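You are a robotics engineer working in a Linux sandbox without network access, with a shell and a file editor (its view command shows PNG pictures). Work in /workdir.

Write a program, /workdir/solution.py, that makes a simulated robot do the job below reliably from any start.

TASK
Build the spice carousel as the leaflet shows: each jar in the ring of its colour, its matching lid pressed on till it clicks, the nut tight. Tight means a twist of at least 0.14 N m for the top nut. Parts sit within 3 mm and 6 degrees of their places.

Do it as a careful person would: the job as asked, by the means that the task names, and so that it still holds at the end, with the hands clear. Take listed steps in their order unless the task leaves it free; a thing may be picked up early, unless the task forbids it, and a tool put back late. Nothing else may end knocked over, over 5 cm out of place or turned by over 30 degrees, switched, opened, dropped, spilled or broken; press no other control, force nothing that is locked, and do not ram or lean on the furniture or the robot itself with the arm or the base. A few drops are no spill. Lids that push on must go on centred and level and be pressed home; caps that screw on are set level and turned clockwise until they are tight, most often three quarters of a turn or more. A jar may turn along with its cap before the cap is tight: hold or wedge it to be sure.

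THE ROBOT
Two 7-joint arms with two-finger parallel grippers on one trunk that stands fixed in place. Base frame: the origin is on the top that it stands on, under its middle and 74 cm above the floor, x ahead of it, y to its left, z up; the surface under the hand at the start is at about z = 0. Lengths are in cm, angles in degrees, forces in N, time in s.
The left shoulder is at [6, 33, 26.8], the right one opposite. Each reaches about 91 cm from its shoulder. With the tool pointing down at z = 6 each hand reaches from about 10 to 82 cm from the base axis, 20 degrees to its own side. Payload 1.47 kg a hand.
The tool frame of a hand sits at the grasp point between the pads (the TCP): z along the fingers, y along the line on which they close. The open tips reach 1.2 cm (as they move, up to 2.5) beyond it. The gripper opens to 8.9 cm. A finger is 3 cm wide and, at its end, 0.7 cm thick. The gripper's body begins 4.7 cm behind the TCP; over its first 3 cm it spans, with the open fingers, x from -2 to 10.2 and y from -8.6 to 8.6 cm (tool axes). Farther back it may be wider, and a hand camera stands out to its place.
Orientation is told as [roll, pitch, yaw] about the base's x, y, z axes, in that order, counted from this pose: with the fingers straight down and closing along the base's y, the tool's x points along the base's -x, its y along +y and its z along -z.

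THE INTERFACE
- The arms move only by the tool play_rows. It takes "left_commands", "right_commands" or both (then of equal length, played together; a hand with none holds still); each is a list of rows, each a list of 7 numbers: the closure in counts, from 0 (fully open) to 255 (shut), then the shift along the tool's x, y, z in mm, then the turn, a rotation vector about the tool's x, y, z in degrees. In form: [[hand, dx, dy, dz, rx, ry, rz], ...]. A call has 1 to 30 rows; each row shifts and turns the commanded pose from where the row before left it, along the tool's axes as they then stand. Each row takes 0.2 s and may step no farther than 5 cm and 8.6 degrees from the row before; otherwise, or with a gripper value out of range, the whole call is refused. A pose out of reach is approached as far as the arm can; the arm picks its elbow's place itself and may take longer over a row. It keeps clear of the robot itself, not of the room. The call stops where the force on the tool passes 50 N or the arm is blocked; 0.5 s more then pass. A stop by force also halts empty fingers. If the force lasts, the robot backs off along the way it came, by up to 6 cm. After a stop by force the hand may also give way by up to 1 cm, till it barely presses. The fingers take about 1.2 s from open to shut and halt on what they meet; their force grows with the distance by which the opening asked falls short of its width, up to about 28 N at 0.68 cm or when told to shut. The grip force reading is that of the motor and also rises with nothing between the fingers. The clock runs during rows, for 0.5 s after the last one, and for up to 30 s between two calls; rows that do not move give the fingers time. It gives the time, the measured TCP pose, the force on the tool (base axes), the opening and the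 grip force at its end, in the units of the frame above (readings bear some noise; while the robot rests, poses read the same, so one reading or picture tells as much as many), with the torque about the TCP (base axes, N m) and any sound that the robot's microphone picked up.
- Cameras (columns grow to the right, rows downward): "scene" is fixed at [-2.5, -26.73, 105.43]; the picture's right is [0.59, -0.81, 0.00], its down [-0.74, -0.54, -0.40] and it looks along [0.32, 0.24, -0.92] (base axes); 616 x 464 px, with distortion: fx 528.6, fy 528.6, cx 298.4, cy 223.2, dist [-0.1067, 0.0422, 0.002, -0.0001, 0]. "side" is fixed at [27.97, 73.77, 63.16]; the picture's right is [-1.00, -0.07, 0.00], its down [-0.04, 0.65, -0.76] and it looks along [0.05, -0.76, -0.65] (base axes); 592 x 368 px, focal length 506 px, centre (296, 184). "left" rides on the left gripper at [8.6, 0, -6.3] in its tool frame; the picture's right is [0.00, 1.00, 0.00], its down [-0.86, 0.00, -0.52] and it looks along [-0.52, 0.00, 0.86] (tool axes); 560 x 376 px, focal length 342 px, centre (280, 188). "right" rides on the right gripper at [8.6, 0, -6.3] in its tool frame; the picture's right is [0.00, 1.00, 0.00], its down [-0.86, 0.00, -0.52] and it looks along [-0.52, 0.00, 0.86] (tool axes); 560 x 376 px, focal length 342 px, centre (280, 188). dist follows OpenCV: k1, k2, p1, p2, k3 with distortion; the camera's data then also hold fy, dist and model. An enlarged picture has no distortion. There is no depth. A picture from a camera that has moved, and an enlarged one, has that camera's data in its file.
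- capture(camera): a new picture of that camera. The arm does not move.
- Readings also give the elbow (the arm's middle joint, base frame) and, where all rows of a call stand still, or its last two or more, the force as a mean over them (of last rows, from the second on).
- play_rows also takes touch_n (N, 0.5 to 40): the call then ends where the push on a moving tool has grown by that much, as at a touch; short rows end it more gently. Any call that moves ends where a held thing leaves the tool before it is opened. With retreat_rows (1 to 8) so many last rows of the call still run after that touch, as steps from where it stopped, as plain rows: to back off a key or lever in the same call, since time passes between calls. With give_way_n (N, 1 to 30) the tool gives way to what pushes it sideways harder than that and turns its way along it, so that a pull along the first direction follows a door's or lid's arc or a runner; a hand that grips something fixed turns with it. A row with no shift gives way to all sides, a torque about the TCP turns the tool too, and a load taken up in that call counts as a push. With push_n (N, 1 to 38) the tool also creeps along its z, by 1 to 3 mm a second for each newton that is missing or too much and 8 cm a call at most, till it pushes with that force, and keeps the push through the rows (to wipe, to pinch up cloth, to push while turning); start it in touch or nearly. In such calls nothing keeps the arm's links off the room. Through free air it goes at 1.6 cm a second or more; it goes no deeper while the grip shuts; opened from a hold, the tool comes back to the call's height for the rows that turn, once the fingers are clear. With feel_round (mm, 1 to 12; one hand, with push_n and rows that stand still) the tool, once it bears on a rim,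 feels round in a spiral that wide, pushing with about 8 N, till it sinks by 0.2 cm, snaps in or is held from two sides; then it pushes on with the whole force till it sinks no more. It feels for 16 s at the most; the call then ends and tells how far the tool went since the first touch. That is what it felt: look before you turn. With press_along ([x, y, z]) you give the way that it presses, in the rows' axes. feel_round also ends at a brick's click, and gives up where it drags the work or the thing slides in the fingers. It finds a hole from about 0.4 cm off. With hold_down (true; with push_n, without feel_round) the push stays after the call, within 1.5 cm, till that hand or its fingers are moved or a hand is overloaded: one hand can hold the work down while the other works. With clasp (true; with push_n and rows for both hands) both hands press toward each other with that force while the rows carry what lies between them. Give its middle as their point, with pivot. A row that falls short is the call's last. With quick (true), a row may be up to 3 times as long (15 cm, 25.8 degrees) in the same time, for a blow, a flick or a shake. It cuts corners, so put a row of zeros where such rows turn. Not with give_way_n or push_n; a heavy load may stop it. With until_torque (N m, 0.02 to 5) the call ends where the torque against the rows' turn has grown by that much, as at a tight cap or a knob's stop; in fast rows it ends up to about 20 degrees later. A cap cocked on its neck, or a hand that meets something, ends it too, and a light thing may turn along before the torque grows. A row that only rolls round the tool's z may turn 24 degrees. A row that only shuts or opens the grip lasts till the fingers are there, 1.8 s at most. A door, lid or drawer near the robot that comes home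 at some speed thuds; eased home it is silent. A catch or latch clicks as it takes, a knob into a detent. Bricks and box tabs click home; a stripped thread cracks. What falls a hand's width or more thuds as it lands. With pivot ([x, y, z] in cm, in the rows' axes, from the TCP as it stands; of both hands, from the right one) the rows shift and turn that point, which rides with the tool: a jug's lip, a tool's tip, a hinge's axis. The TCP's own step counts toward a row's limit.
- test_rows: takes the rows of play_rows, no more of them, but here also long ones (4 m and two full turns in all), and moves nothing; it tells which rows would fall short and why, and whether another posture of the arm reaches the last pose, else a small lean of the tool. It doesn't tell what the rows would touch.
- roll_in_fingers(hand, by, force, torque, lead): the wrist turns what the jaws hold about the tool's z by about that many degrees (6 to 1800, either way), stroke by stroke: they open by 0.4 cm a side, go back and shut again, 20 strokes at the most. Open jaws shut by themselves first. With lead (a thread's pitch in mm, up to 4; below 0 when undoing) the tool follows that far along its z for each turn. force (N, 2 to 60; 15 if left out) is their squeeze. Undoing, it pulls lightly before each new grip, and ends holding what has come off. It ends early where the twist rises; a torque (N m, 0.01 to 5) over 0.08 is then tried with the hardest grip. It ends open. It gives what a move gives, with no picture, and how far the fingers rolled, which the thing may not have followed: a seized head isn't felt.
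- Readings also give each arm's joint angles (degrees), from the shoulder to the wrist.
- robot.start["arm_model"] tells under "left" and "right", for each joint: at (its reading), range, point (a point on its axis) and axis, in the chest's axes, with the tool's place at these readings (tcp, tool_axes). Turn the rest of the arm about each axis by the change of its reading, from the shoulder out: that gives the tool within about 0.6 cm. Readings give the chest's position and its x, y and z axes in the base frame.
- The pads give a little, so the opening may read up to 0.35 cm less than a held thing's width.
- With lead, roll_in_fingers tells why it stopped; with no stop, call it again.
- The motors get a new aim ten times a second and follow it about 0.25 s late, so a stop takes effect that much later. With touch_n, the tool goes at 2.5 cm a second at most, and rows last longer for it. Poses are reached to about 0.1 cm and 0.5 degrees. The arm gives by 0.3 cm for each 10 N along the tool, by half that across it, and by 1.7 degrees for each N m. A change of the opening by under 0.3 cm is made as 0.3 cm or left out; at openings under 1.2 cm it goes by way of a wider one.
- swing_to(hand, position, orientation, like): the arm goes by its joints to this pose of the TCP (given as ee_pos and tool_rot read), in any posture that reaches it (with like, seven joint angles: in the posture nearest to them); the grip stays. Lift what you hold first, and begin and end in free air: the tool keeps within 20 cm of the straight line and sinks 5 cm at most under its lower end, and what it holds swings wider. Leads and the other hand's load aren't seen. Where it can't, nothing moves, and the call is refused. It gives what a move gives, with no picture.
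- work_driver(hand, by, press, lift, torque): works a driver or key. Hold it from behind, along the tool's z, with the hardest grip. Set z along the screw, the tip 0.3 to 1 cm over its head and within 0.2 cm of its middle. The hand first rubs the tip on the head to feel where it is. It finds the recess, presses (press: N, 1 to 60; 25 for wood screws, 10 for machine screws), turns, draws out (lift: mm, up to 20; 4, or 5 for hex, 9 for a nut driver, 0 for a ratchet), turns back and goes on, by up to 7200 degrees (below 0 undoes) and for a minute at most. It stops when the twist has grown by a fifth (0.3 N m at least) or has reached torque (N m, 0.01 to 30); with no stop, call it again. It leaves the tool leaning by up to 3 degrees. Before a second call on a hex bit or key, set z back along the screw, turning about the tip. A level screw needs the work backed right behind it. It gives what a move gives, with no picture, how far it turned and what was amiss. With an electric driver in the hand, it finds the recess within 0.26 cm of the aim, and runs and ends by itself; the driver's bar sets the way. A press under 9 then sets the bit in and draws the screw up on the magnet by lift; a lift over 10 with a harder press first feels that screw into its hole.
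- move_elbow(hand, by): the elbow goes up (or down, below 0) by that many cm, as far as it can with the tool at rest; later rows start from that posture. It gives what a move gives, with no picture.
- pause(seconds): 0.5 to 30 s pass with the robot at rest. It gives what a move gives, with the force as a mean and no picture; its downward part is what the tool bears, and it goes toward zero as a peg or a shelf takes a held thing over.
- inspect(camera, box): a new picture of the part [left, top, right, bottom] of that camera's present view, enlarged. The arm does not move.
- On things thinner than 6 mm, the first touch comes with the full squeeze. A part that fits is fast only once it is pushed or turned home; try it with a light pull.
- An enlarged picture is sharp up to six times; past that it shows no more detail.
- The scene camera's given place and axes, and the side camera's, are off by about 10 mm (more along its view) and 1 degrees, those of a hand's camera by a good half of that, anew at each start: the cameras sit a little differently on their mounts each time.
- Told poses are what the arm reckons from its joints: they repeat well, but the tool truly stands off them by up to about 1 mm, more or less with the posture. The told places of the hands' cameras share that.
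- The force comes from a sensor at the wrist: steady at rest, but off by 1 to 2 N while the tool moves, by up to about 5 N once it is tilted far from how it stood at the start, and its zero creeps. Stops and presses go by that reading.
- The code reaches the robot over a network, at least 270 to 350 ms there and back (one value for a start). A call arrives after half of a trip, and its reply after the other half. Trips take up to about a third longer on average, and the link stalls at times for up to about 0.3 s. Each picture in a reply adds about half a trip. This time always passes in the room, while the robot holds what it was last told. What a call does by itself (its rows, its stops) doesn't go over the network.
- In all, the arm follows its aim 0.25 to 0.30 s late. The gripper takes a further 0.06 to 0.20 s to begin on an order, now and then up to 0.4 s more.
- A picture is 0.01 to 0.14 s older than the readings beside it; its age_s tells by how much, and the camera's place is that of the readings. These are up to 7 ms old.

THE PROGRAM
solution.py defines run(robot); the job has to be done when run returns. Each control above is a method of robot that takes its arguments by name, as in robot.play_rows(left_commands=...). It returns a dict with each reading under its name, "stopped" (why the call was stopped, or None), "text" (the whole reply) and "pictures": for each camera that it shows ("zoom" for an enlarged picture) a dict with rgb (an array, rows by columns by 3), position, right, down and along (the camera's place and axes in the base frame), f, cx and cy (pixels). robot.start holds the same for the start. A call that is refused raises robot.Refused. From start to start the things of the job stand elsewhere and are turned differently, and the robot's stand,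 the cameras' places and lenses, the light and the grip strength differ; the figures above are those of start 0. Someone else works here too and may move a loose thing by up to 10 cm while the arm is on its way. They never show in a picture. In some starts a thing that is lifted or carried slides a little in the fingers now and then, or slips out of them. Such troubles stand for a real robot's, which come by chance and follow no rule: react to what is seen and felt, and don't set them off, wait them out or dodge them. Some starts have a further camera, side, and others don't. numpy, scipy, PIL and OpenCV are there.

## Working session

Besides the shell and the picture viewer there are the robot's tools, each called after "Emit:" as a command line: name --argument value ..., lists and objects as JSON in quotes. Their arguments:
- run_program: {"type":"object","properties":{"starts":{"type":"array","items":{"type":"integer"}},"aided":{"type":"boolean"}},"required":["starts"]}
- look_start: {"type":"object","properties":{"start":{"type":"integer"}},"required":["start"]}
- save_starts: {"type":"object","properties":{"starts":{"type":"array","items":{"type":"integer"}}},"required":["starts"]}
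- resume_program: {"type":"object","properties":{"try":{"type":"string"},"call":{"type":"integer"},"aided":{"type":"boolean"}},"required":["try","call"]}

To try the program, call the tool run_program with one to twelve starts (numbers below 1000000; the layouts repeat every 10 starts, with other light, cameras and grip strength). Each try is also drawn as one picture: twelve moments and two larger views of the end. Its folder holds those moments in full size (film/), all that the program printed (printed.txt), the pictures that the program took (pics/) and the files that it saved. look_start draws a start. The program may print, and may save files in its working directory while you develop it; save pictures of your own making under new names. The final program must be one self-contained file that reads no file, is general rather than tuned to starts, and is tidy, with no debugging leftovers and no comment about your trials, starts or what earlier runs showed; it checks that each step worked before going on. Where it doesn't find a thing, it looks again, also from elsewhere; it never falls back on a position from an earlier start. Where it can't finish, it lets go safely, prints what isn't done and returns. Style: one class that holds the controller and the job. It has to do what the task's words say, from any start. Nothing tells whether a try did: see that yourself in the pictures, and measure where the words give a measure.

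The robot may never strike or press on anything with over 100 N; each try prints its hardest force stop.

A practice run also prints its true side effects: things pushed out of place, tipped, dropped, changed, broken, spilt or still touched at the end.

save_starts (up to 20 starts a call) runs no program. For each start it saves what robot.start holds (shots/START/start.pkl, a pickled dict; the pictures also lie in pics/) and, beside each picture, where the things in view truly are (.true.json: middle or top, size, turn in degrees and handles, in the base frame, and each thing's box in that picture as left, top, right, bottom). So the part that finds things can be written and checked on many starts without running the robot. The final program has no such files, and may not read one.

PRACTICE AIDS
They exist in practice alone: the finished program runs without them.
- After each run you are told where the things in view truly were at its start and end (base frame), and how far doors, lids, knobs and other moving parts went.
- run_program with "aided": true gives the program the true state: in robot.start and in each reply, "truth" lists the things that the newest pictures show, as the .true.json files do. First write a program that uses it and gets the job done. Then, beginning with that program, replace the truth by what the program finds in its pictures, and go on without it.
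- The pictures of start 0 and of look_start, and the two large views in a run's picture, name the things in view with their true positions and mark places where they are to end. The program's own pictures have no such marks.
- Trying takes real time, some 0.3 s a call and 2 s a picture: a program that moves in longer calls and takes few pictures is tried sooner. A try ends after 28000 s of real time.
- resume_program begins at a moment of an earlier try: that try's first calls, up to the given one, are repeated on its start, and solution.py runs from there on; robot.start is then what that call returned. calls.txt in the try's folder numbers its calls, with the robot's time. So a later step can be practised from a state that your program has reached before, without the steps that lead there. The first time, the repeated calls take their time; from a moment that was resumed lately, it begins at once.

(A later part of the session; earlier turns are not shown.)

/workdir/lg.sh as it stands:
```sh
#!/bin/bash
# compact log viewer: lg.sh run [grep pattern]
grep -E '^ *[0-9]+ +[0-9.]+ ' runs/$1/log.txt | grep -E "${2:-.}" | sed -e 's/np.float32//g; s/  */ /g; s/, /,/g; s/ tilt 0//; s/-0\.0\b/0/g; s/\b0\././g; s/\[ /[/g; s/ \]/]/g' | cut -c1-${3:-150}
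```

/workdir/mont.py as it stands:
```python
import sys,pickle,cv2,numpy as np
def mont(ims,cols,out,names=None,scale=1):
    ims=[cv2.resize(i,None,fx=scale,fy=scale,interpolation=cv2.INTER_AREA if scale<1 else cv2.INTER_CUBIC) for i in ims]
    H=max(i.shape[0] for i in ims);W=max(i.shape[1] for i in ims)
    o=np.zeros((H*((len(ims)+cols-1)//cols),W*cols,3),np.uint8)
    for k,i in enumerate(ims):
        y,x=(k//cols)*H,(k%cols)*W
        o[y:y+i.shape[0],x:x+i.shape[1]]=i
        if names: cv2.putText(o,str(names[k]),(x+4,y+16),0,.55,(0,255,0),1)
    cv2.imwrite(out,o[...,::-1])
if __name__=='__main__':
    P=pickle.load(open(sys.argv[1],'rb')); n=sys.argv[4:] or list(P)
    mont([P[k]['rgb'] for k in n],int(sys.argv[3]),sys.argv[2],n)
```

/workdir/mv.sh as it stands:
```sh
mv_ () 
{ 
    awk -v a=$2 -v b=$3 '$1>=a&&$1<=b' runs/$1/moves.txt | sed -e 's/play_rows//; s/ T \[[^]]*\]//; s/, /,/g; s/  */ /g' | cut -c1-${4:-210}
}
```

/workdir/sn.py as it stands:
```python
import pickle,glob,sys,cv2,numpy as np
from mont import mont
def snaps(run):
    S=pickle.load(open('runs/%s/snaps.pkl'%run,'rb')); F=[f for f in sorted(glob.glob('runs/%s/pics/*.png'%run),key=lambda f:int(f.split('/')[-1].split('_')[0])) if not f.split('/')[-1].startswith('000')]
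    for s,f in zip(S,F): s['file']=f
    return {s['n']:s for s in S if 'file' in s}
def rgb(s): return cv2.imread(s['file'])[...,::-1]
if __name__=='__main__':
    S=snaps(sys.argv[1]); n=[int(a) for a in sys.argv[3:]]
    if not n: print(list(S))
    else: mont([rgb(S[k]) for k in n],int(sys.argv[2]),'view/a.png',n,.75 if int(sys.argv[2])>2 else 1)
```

View /workdir/view/a.png

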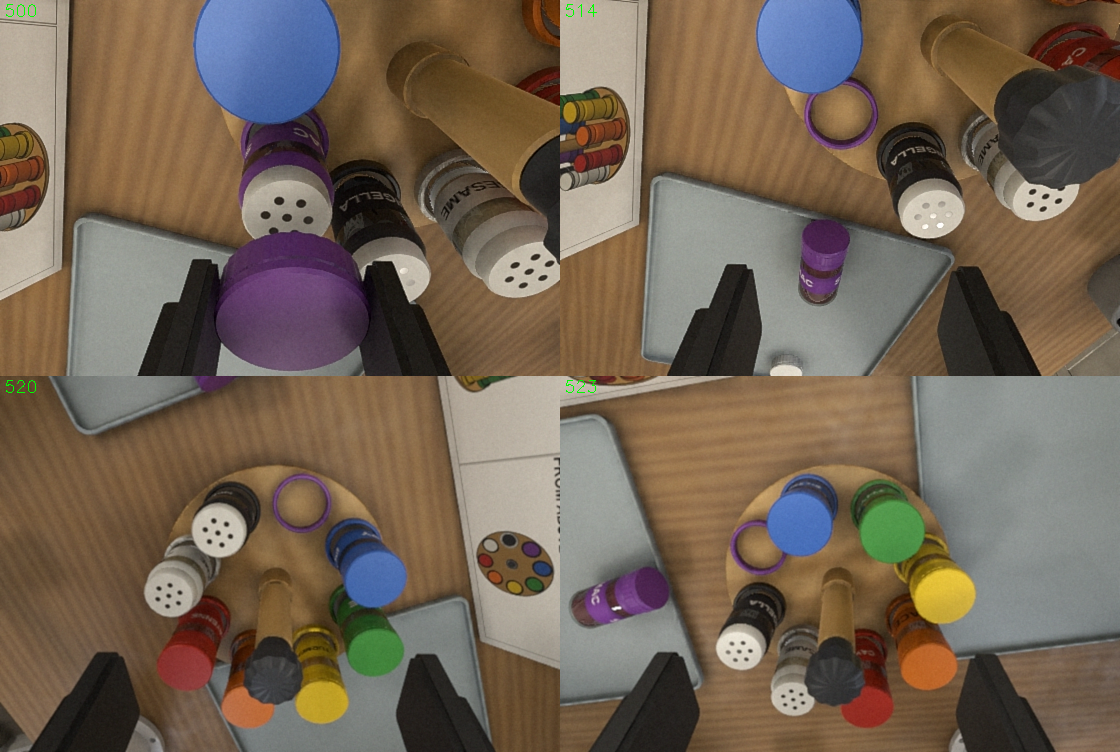

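```bash
cd /workdir; ./lg.sh 021_start46 '.' 200 | awk '$1>=496 && $1<=530' | head -40; . ./mv.sh; mv_ 021_start46 499 516 230
```

```text
 496 1042.6 BRING purple lid 0 109 [40.15 -9.66 10.8]
 498 1047.8 held purple lid m 1.00 off [.14 .17 2.54] d [.11 .17 -.03] lean [-.2,-.5] op 4.48 
 498 1047.8 carousel turntable m .68 [34.63 -15.76 2.77] d [.01 .05 -.01] lean [.1,-.3] yaw 3.5 err [-.06,.03,-.03] 
 500 1052.1 held purple lid m 1.00 off [.18 .09 2.5] d [.05 -.09 -.05] lean [.3,.1] op 4.48 
 500 1052.1 carousel turntable m .71 [34.64 -15.76 2.78] d [.01 . .01] lean [.1,-.3] yaw 3.5 err [-.06,.03,-.02] 
 500 1052.1 jar purple jar m .95 [40.12 -9.47 3.61] d [-.02 .08 .01] lean [.2,-.3] yaw 10.8 err [-.06,.01,.04] 
 503 1059.8 lower True [40.21 -9.56 10.74] [. . 1.5]
 504 1062.7 press 28 False [40.71 -9.95 9.51] [1.1 2.9 22.9]
 509 1072.4 press 30 False [40.42 -9.4 12.25] [4.2 4. 21.8]
 510 1075.3 >> ['heard: snap']
 510 1075.3 press 38 True [40.59 -9.64 10.45] [4.8 3.5 30.6]
 514 1080.1 carousel turntable m .70 [34.64 -15.86 2.77] d [-. -.1 -.01] lean [.1,-.2] yaw 9.6 err [-.06,.03,-.03] 
 520 1091.0 carousel turntable m .68 [34.75 -15.83 2.82] d [.11 .03 .05] lean [-.2,0] yaw 9.6 err [.04,.07,.02] 
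 523 1095.7 carousel turntable m .66 [34.75 -15.82 2.81] d [.01 .01 -.] lean [-.1,.0] yaw 9.6 err [.05,.08,.01] 
 523 1095.7 TROUBLE the purple lid is not in its place
 499 1052.1 left 10 {'touch_n': 5} [40.18,-9.36,17.91] [0.5,0.3,108.6] F [0.2,0.1,0.3] op 4.48 27.5 J [40,17,12,104,-4,59,-18] []
 501 1055.3 left 7 {'touch_n': 5} [40.17,-9.27,14.61] [0.0,0.3,108.6] F [0.3,0.1,0.2] op 4.48 27.0 J [40,19,12,107,-5,54,-17] []
 502 1056.3 left 1 {} [40.18,-9.27,14.64] [0.5,0.3,109.1] F [0.4,0.2,0.4] op 4.48 27.1 J [40,19,12,107,-4,55,-17] []
 503 1059.8 left 17 {'touch_n': 4} [40.25,-9.34,13.24] [0.5,0.2,109.1] F [0.0,0.0,1.9] op 4.48 26.7 J [40,20,12,107,-5,53,-17] ["stopped in row 13 (left hand): the force on the tool changed by as much as was asked; the commanded p
 504 1062.7 left 10 {'push_n': 28} [40.71,-9.69,12.0] [-0.1,1.4,109.2] F [1.1,2.9,22.9] op 4.48 26.7 J [40,22,12,108,-5,50,-16] []
 505 1064.9 left 1 {} [40.67,-9.66,12.13] [0.0,1.3,109.1] F [0.3,0.1,0.3] op 5.89 0.1 J [40,21,12,108,-5,50,-16] []
 506 1065.9 left 1 {} [39.68,-9.22,13.84] [0.2,-0.9,108.7] F [0.1,0.0,0.2] op 5.84 0.1 J [40,20,12,107,-5,55,-16] []
 507 1068.1 left 1 {} [39.71,-9.27,13.89] [0.1,-0.9,109.0] F [0.5,0.0,0.4] op 4.51 27.4 J [40,20,12,107,-5,55,-16] []
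 508 1069.5 left 11 {'touch_n': 3} [39.76,-9.3,13.87] [0.1,-0.9,109.0] F [0.5,0.0,1.0] op 4.51 27.8 J [40,20,12,107,-5,55,-16] ["stopped in row 3 (left hand): the force on the tool changed by as much as was asked; the commanded po
 509 1072.4 left 10 {'push_n': 30} [40.42,-9.4,12.25] [-0.4,0.1,109.3] F [4.2,4.0,21.8] op 4.45 25.3 J [40,21,12,108,-6,51,-16] []
 510 1075.3 left 10 {'push_n': 38} [40.59,-9.64,10.45] [-0.2,0.7,109.4] F [4.8,3.5,30.6] op 4.4 25.6 J [40,23,12,109,-6,48,-16] ['heard: snap']
 511 1077.3 left 6 {} [39.31,-9.11,13.24] [0.5,-1.9,108.7] F [0.3,0.4,0.1] op 4.4 24.2 J [40,20,13,107,-6,55,-16] []
 512 1078.6 left 1 {} [39.32,-9.1,13.25] [0.4,-1.9,108.7] F [0.4,0.2,0.1] op 5.79 0.0 J [40,20,13,107,-6,55,-16] []
 513 1080.1 left 3 {} [39.47,-9.38,22.59] [0.5,-1.9,108.7] F [0.5,0.2,0.0] op 5.79 0.1 J [40,16,14,98,-4,69,-17] []
 516 1085.2 left 16 {} [20.07,55.03,29.88] [-0.2,0.2,59.8] F [0.5,0.0,0.2] op 5.79 0.0 J [11,-66,-39,138,-35,100,-134] []
```

```bash
cd /workdir; grep -H 'press ' runs/01[6-8]*/log.txt runs/021*/log.txt | grep -v '>>' | awk '{print $4,$5,$6}' | sort | uniq -c; grep -H 'press 28 False' runs/*/log.txt | cut -c1-120; grep -h 'press 28 True' runs/021*/log.txt | sed 's/[][]/ /g' | awk '{printf "%s/%s ", $8,$11}' | fold -w 200
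```

```text
     21 press 28 False
    222 press 28 True
      2 press 30 False
     10 press 30 True
     10 press 38 True
      5 press True [
runs/017_start20/log.txt: 318  770.4   press 28 False [ 31.18 -11.81   9.38] [-5.   1.5 21.7]
runs/017_start22/log.txt: 550 1289.6   press 28 False [ 37.82 -20.52   9.7 ] [ 0.1  2.3 22. ]
runs/017_start23/log.txt: 342  816.7   press 28 False [30.42 -0.7   9.47] [-5.4  1.9 22.4]
runs/017_start23/log.txt: 427  984.1   press 28 False [47.04 -2.53  9.52] [ 0.2  0.2 21.6]
runs/017_start24/log.txt: 475 1108.9   press 28 False [35.93 -8.65  9.73] [-4.5  8.1 26.2]
runs/017_start27/log.txt: 317  745.4   press 28 False [23.23 -9.7   9.57] [-6.8  2.5 22.5]
runs/017_start27/log.txt: 360  833.3   press 28 False [ 31.78 -18.97   9.8 ] [-0.7  3.5 26.5]
runs/017_start28/log.txt: 486 1073.8   press 28 False [29.26 -8.16  9.85] [-7.1  6.3 26.2]
runs/018_start21/log.txt: 325  750.8   press 28 False [ 26.31 -15.68   9.61] [-4.   2.2 22.2]
runs/018_start30/log.txt: 537 1157.0   press 28 False [40.01 -3.75  9.65] [-2.4  5.4 22.7]
runs/018_start31/log.txt: 437  990.9   press 28 False [35.24 -7.09  9.67] [-0.7  6.1 22.6]
runs/018_start36/log.txt: 431  970.4   press 28 False [47.71 -8.34  9.24] [ 0.4  1.8 21.8]
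runs/021_start32/log.txt: 473 1053.8   press 28 False [39.72 -4.3   9.47] [ 0.5  5.5 22.1]
runs/021_start37/log.txt: 398  910.0   press 28 False [ 40.76 -10.06   9.57] [-2.5  2.  24.4]
runs/021_start37/log.txt: 463 1032.4   press 28 False [31.56 -2.43  9.63] [-0.1  5.  22.7]
runs/021_start40/log.txt: 518 1124.8   press 28 False [33.99 -5.96  9.71] [-7.6  6.2 25.4]
runs/021_start43/log.txt: 394  894.1   press 28 False [31.08 -1.24 10.62] [-8.2  1.8 28.3]
runs/021_start43/log.txt: 423  945.1   press 28 False [32.82 -7.37  9.8 ] [-3.2 -2.3 22.4]
runs/021_start46/log.txt: 504 1062.7   press 28 False [40.71 -9.95  9.51] [ 1.1  2.9 22.9]
runs/021_start46/log.txt: 699 1370.3   press 28 False [ 27.81 -11.36   9.76] [-5.9  4.8 26.4]
runs/021_start49/log.txt: 396  909.9   press 28 False [ 42.7  -10.84   9.85] [-1.1  3.  26. ]
10.42/26.5 9.48/22.4 9.83/25.4 10.28/26.7 10.32/27.8 9.84/21.3 9.93/23.3 9.65/22.5 10.36/27.9 9.66/23.1 9.5/22.4 9.73/26.4 9.54/22.5 9.6/22.6 10.25/26.6 10.4/27.5 9.91/27.7 10.3/27.1 10.19/26.6 9.46/2
2.3 9.66/22.9 10.3/26.9 10.36/26.3 10.32/27.3 10.65/27.2 10.51/27.3 9.82/24.4 10.49/27.3 10.42/26.9 9.7/23.1 9.64/23.3 10.06/26.4 9.95/21.4 9.65/22.5 9.69/23.3 9.48/21.9 10.29/26.7 9.55/22.3 9.59/23.3
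 9.79/23.3 10.55/27.1 9.54/22.3 10.38/27.2 9.49/22.9 9.4/21.8 10.28/26.7 9.4/22.6 9.49/22.1 9.48/22.3 10.34/28. 9.36/22.7 9.28/22.5 10.25/27.3 9.45/21.9 9.5/22.5 9.93/26. 10.32/26.9 10.41/28.6 10.15/2
6.7 9.54/21.2 9.43/22.6 9.51/21.3 10.24/27.1 9.69/25.3 9.53/21. 9.3/23.4 10.49/26.5 9.42/21.4 9.27/20.4 10.08/26.9 10.42/27.4 9.81/26.4 9.4/24.3 9.87/23.5 9.87/25.5 9.84/28. 9.43/22.2 9.47/21.8 9.84/2
5.8 9.68/24.1 9.47/22.8 9.52/22.7 9.64/23.5 9.54/23. 
```

```bash
cd /workdir; awk '$1>=503&&$1<=507' runs/021_start46/moves.txt | cut -c1-420; grep -n -A3 "push_n': 28" runs/021_start40/moves.txt | head -12 | cut -c1-200; sed -n '504,509p' runs/021_start46/calls.txt | cut -c1-300
```

```text
 503 1059.8 play_rows left 17 {'touch_n': 4} [40.25, -9.34, 13.24] [0.5, 0.2, 109.1] F [0.0, 0.0, 1.9] T [0.02, 0.06, 0.01] op 4.48 26.7 J [40, 20, 12, 107, -5, 53, -17] ["stopped in row 13 (left hand): the force on the tool changed by as much as was asked; the commanded pose now lies on the row's line, as far along as the tool got"]
 504 1062.7 play_rows left 10 {'push_n': 28} [40.71, -9.69, 12.0] [-0.1, 1.4, 109.2] F [1.1, 2.9, 22.9] T [0.0, 0.1, 0.0] op 4.48 26.7 J [40, 22, 12, 108, -5, 50, -16] []
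 505 1064.9 play_rows left 1 {} [40.67, -9.66, 12.13] [0.0, 1.3, 109.1] F [0.3, 0.1, 0.3] T [0.0, 0.06, -0.01] op 5.89 0.1 J [40, 21, 12, 108, -5, 50, -16] []
 506 1065.9 play_rows left 1 {} [39.68, -9.22, 13.84] [0.2, -0.9, 108.7] F [0.1, 0.0, 0.2] T [0.02, 0.03, 0.0] op 5.84 0.1 J [40, 20, 12, 107, -5, 55, -16] []
 507 1068.1 play_rows left 1 {} [39.71, -9.27, 13.89] [0.1, -0.9, 109.0] F [0.5, 0.0, 0.4] T [0.02, 0.06, 0.0] op 4.51 27.4 J [40, 20, 12, 107, -5, 55, -16] []
233: 369  832.1 play_rows left 10 {'push_n': 28} [31.4, -11.79, 12.13] [-1.0, 0.3, 59.5] F [-6.4, 3.0, 22.6] T [0.08, 0.09, 0.09] op 4.43 26.3 J [31, 18, 32, 116, -13, 48, -51] ['heard: snap']
234- 370  834.6 play_rows left 1 {} [31.44, -11.84, 12.16] [-0.9, 0.3, 59.4] F [0.0, -0.4, -0.1] T [0.06, -0.02, 0.01] op 5.8 0.1 J [31, 18, 32, 116, -13, 48, -51] []
235- 371  836.2 play_rows left 3 {} [31.46, -11.26, 21.15] [-0.4, -0.1, 59.9] F [-0.1, -0.5, -0.2] T [0.07, -0.03, 0.01] op 5.8 0.1 J [29, 10, 34, 110, -6, 62, -55] []
236- 374  838.5 play_rows left 1 {} [31.44, -11.26, 21.09] [-0.4, -0.1, 59.9] F [-0.1, -0.3, -0.3] T [0.05, -0.03, 0.01] op 5.8 0.1 J [29, 10, 34, 110, -6, 62, -55] []
--
247: 390  874.6 play_rows left 10 {'push_n': 28} [34.14, -18.09, 12.7] [-0.9, 1.9, 103.7] F [-2.2, 1.7, 26.6] T [0.06, -0.09, 0.05] op 4.46 27.5 J [38, 29, 28, 99, -17, 54, -4] ['heard: snap']
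248- 391  877.0 play_rows left 1 {} [34.24, -18.07, 12.76] [-0.9, 2.0, 103.8] F [-0.1, -0.4, -0.3] T [0.05, -0.03, 0.01] op 5.83 0.1 J [38, 29, 28, 100, -17, 54, -4] []
249- 392  878.5 play_rows left 3 {} [33.85, -17.3, 20.58] [-0.2, 0.7, 103.8] F [-0.4, -0.5, -0.3] T [0.08, -0.09, 0.01] op 5.83 0.2 J [36, 23, 30, 94, -12, 66, -7] []
250- 395  880.8 play_rows left 1 {} [33.87, -17.32, 20.53] [-0.2, 0.6, 103.8] F [-0.1, -0.4, -0.2] T [0.05, -0.04, 0.0] op 5.83 0.1 J [36, 23, 30, 94, -12, 66, -7] []
--
261: 411  917.0 play_rows left 10 {'push_n': 28} [40.41, -20.25, 12.82] [-0.2, 1.0, 152.8] F [-2.0, 4.7, 27.5] T [0.26, -0.07, 0.05] op 4.39 27.8 J [42, 39, 21, 82, -16, 62, 39] ['heard: snap']
262- 412  919.5 play_rows left 1 {} [40.41, -20.2, 12.9] [-0.5, 1.0, 152.8] F [-0.2, -0.5, -0.1] T [0.07, -0.03, 0.0] op 5.8 0.1 J [42, 39, 21, 82, -16, 62, 39] []
504 1062.7 s play_rows
505 1064.9 s play_rows
506 1065.9 s play_rows
507 1068.1 s play_rows
508 1069.5 s play_rows
509 1072.4 s play_rows
```

```bash
cd /workdir; for r in 41 45; do ./lg.sh 021_start$r 'TROUBLE|WATCH|found' 140 | head -8; python3 sn.py 021_start$r 2 | cut -c1-900; done; cat > t30.py <<'E'
from sn import *
L=[]
for run,n0 in (('021_start41',310),('021_start45',251),('021_start46',520)):
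    S=snaps(run); ns=[n for n in S if n>=n0][:3]; L+=[(rgb(S[n]),n) for n in ns]
    for n in ns: print(run,n,[(k,t['centre'],t['tilt'],t.get('turn')) for k,t in S[n]['truth'].items() if t['tilt']>30])
mont([a for a,b in L],3,'view/a.png',[b for a,b in L],.8)
E
python3 t30.py
```

```text
 305 720.8 TROUBLE the white jar slipped out of the fingers
 310 726.2 WATCH white jar [36.4,9.7,4.4] -> [38.8,4.1,2.6] tilt 90
 327 747.2 found white jar m .00 [39.46 4.42 .46] d lean [.0,0] yaw 19.5 err [.66,.32,1.88] tilt 90 
 331 751.4 TROUBLE the white jar is not where it was
 352 778.7 found white jar m .00 [39.43 4.32 .4] d lean [.0,.0] yaw 25.5 err [.63,.22,1.82] tilt 90 
 356 782.7 TROUBLE the white jar is not where it was
 377 809.5 found white jar m .00 [39.52 4.46 .45] d lean [0,.0] yaw 17.6 err [.72,.36,1.88] tilt 90 
 381 813.5 TROUBLE the white jar is not where it was
[4, 6, 8, 10, 12, 14, 16, 20, 22, 24, 26, 28, 30, 32, 37, 39, 46, 55, 57, 63, 65, 73, 77, 80, 84, 86, 92, 94, 104, 108, 110, 117, 119, 129, 133, 135, 141, 143, 152, 156, 158, 164, 166, 172, 178, 180, 186, 188, 194, 198, 200, 206, 208, 214, 218, 220, 226, 228, 234, 238, 240, 246, 248, 254, 258, 260, 266, 268, 274, 278, 280, 286, 288, 294, 298, 300, 310, 313, 317, 320, 324, 327, 331, 335, 338, 342, 345, 349, 352, 356, 360, 363, 367, 370, 374, 377, 381, 385, 388, 392, 395, 399, 402, 406, 410, 413, 417, 420, 424, 427, 431, 435, 438, 442, 445, 449, 452, 456, 460, 463, 467, 470, 474, 477, 481, 483, 489, 491, 498, 503, 505, 512, 514, 521, 526, 528, 535, 537, 544, 549, 551, 559, 568, 570, 577, 579, 586, 591, 593, 601, 603, 610, 615, 617, 624, 626, 633, 638, 640, 647, 649, 656]
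 247 607.8 TROUBLE the purple jar slipped out of the fingers
 251 614.1 WATCH purple jar [48.8,12.0,4.4] -> [45.2,18.9,2.6] tilt 90
 251 614.1 WATCH yellow lid [42.4,22.2,1.2] -> [40.7,25.1,1.2]
 406 840.4 TROUBLE the yellow lid is not where it was
 413 849.4 found yellow lid m .00 [40.58 25.04 .45] d lean [.0,0] yaw 25.4 err [-.12,-.06,.05] 
[4, 6, 8, 10, 12, 14, 16, 20, 22, 24, 26, 28, 30, 32, 37, 39, 46, 48, 57, 61, 64, 68, 70, 77, 79, 87, 91, 93, 100, 102, 110, 115, 117, 123, 125, 134, 140, 142, 148, 150, 156, 160, 162, 168, 170, 176, 180, 182, 188, 190, 196, 200, 202, 208, 210, 216, 220, 222, 228, 230, 236, 240, 242, 251, 254, 258, 261, 265, 268, 272, 275, 281, 284, 290, 293, 299, 302, 308, 311, 315, 318, 325, 328, 332, 335, 341, 344, 350, 353, 359, 366, 369, 373, 376, 380, 386, 388, 394, 396, 402, 406, 410, 413, 417, 419, 425, 427, 433, 437, 439, 445, 447, 454, 458, 460, 466, 468, 475, 479, 481, 487, 489, 496, 500, 502, 508, 510, 517, 521, 523, 529, 531, 538, 542, 544, 550, 552, 559, 563, 565, 571, 573, 580]
021_start41 310 [('white jar', [38.8, 4.1, 2.6], 90, None)]
021_start41 313 [('white jar', [38.8, 4.1, 2.6], 90, None)]
021_start41 317 [('white jar', [38.8, 4.1, 2.6], 90, None)]
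021_start45 251 [('purple jar', [45.2, 18.9, 2.6], 90, None)]
021_start45 254 [('purple jar', [45.2, 18.9, 2.6], 90, None)]
021_start45 258 [('purple jar', [45.2, 18.9, 2.6], 90, None)]
021_start46 520 [('purple jar', [35.8, 7.3, 2.9], 84, None)]
021_start46 523 [('purple jar', [35.8, 7.3, 2.9], 84, None)]
021_start46 527 [('purple jar', [35.8, 7.3, 2.9], 84, None)]
```

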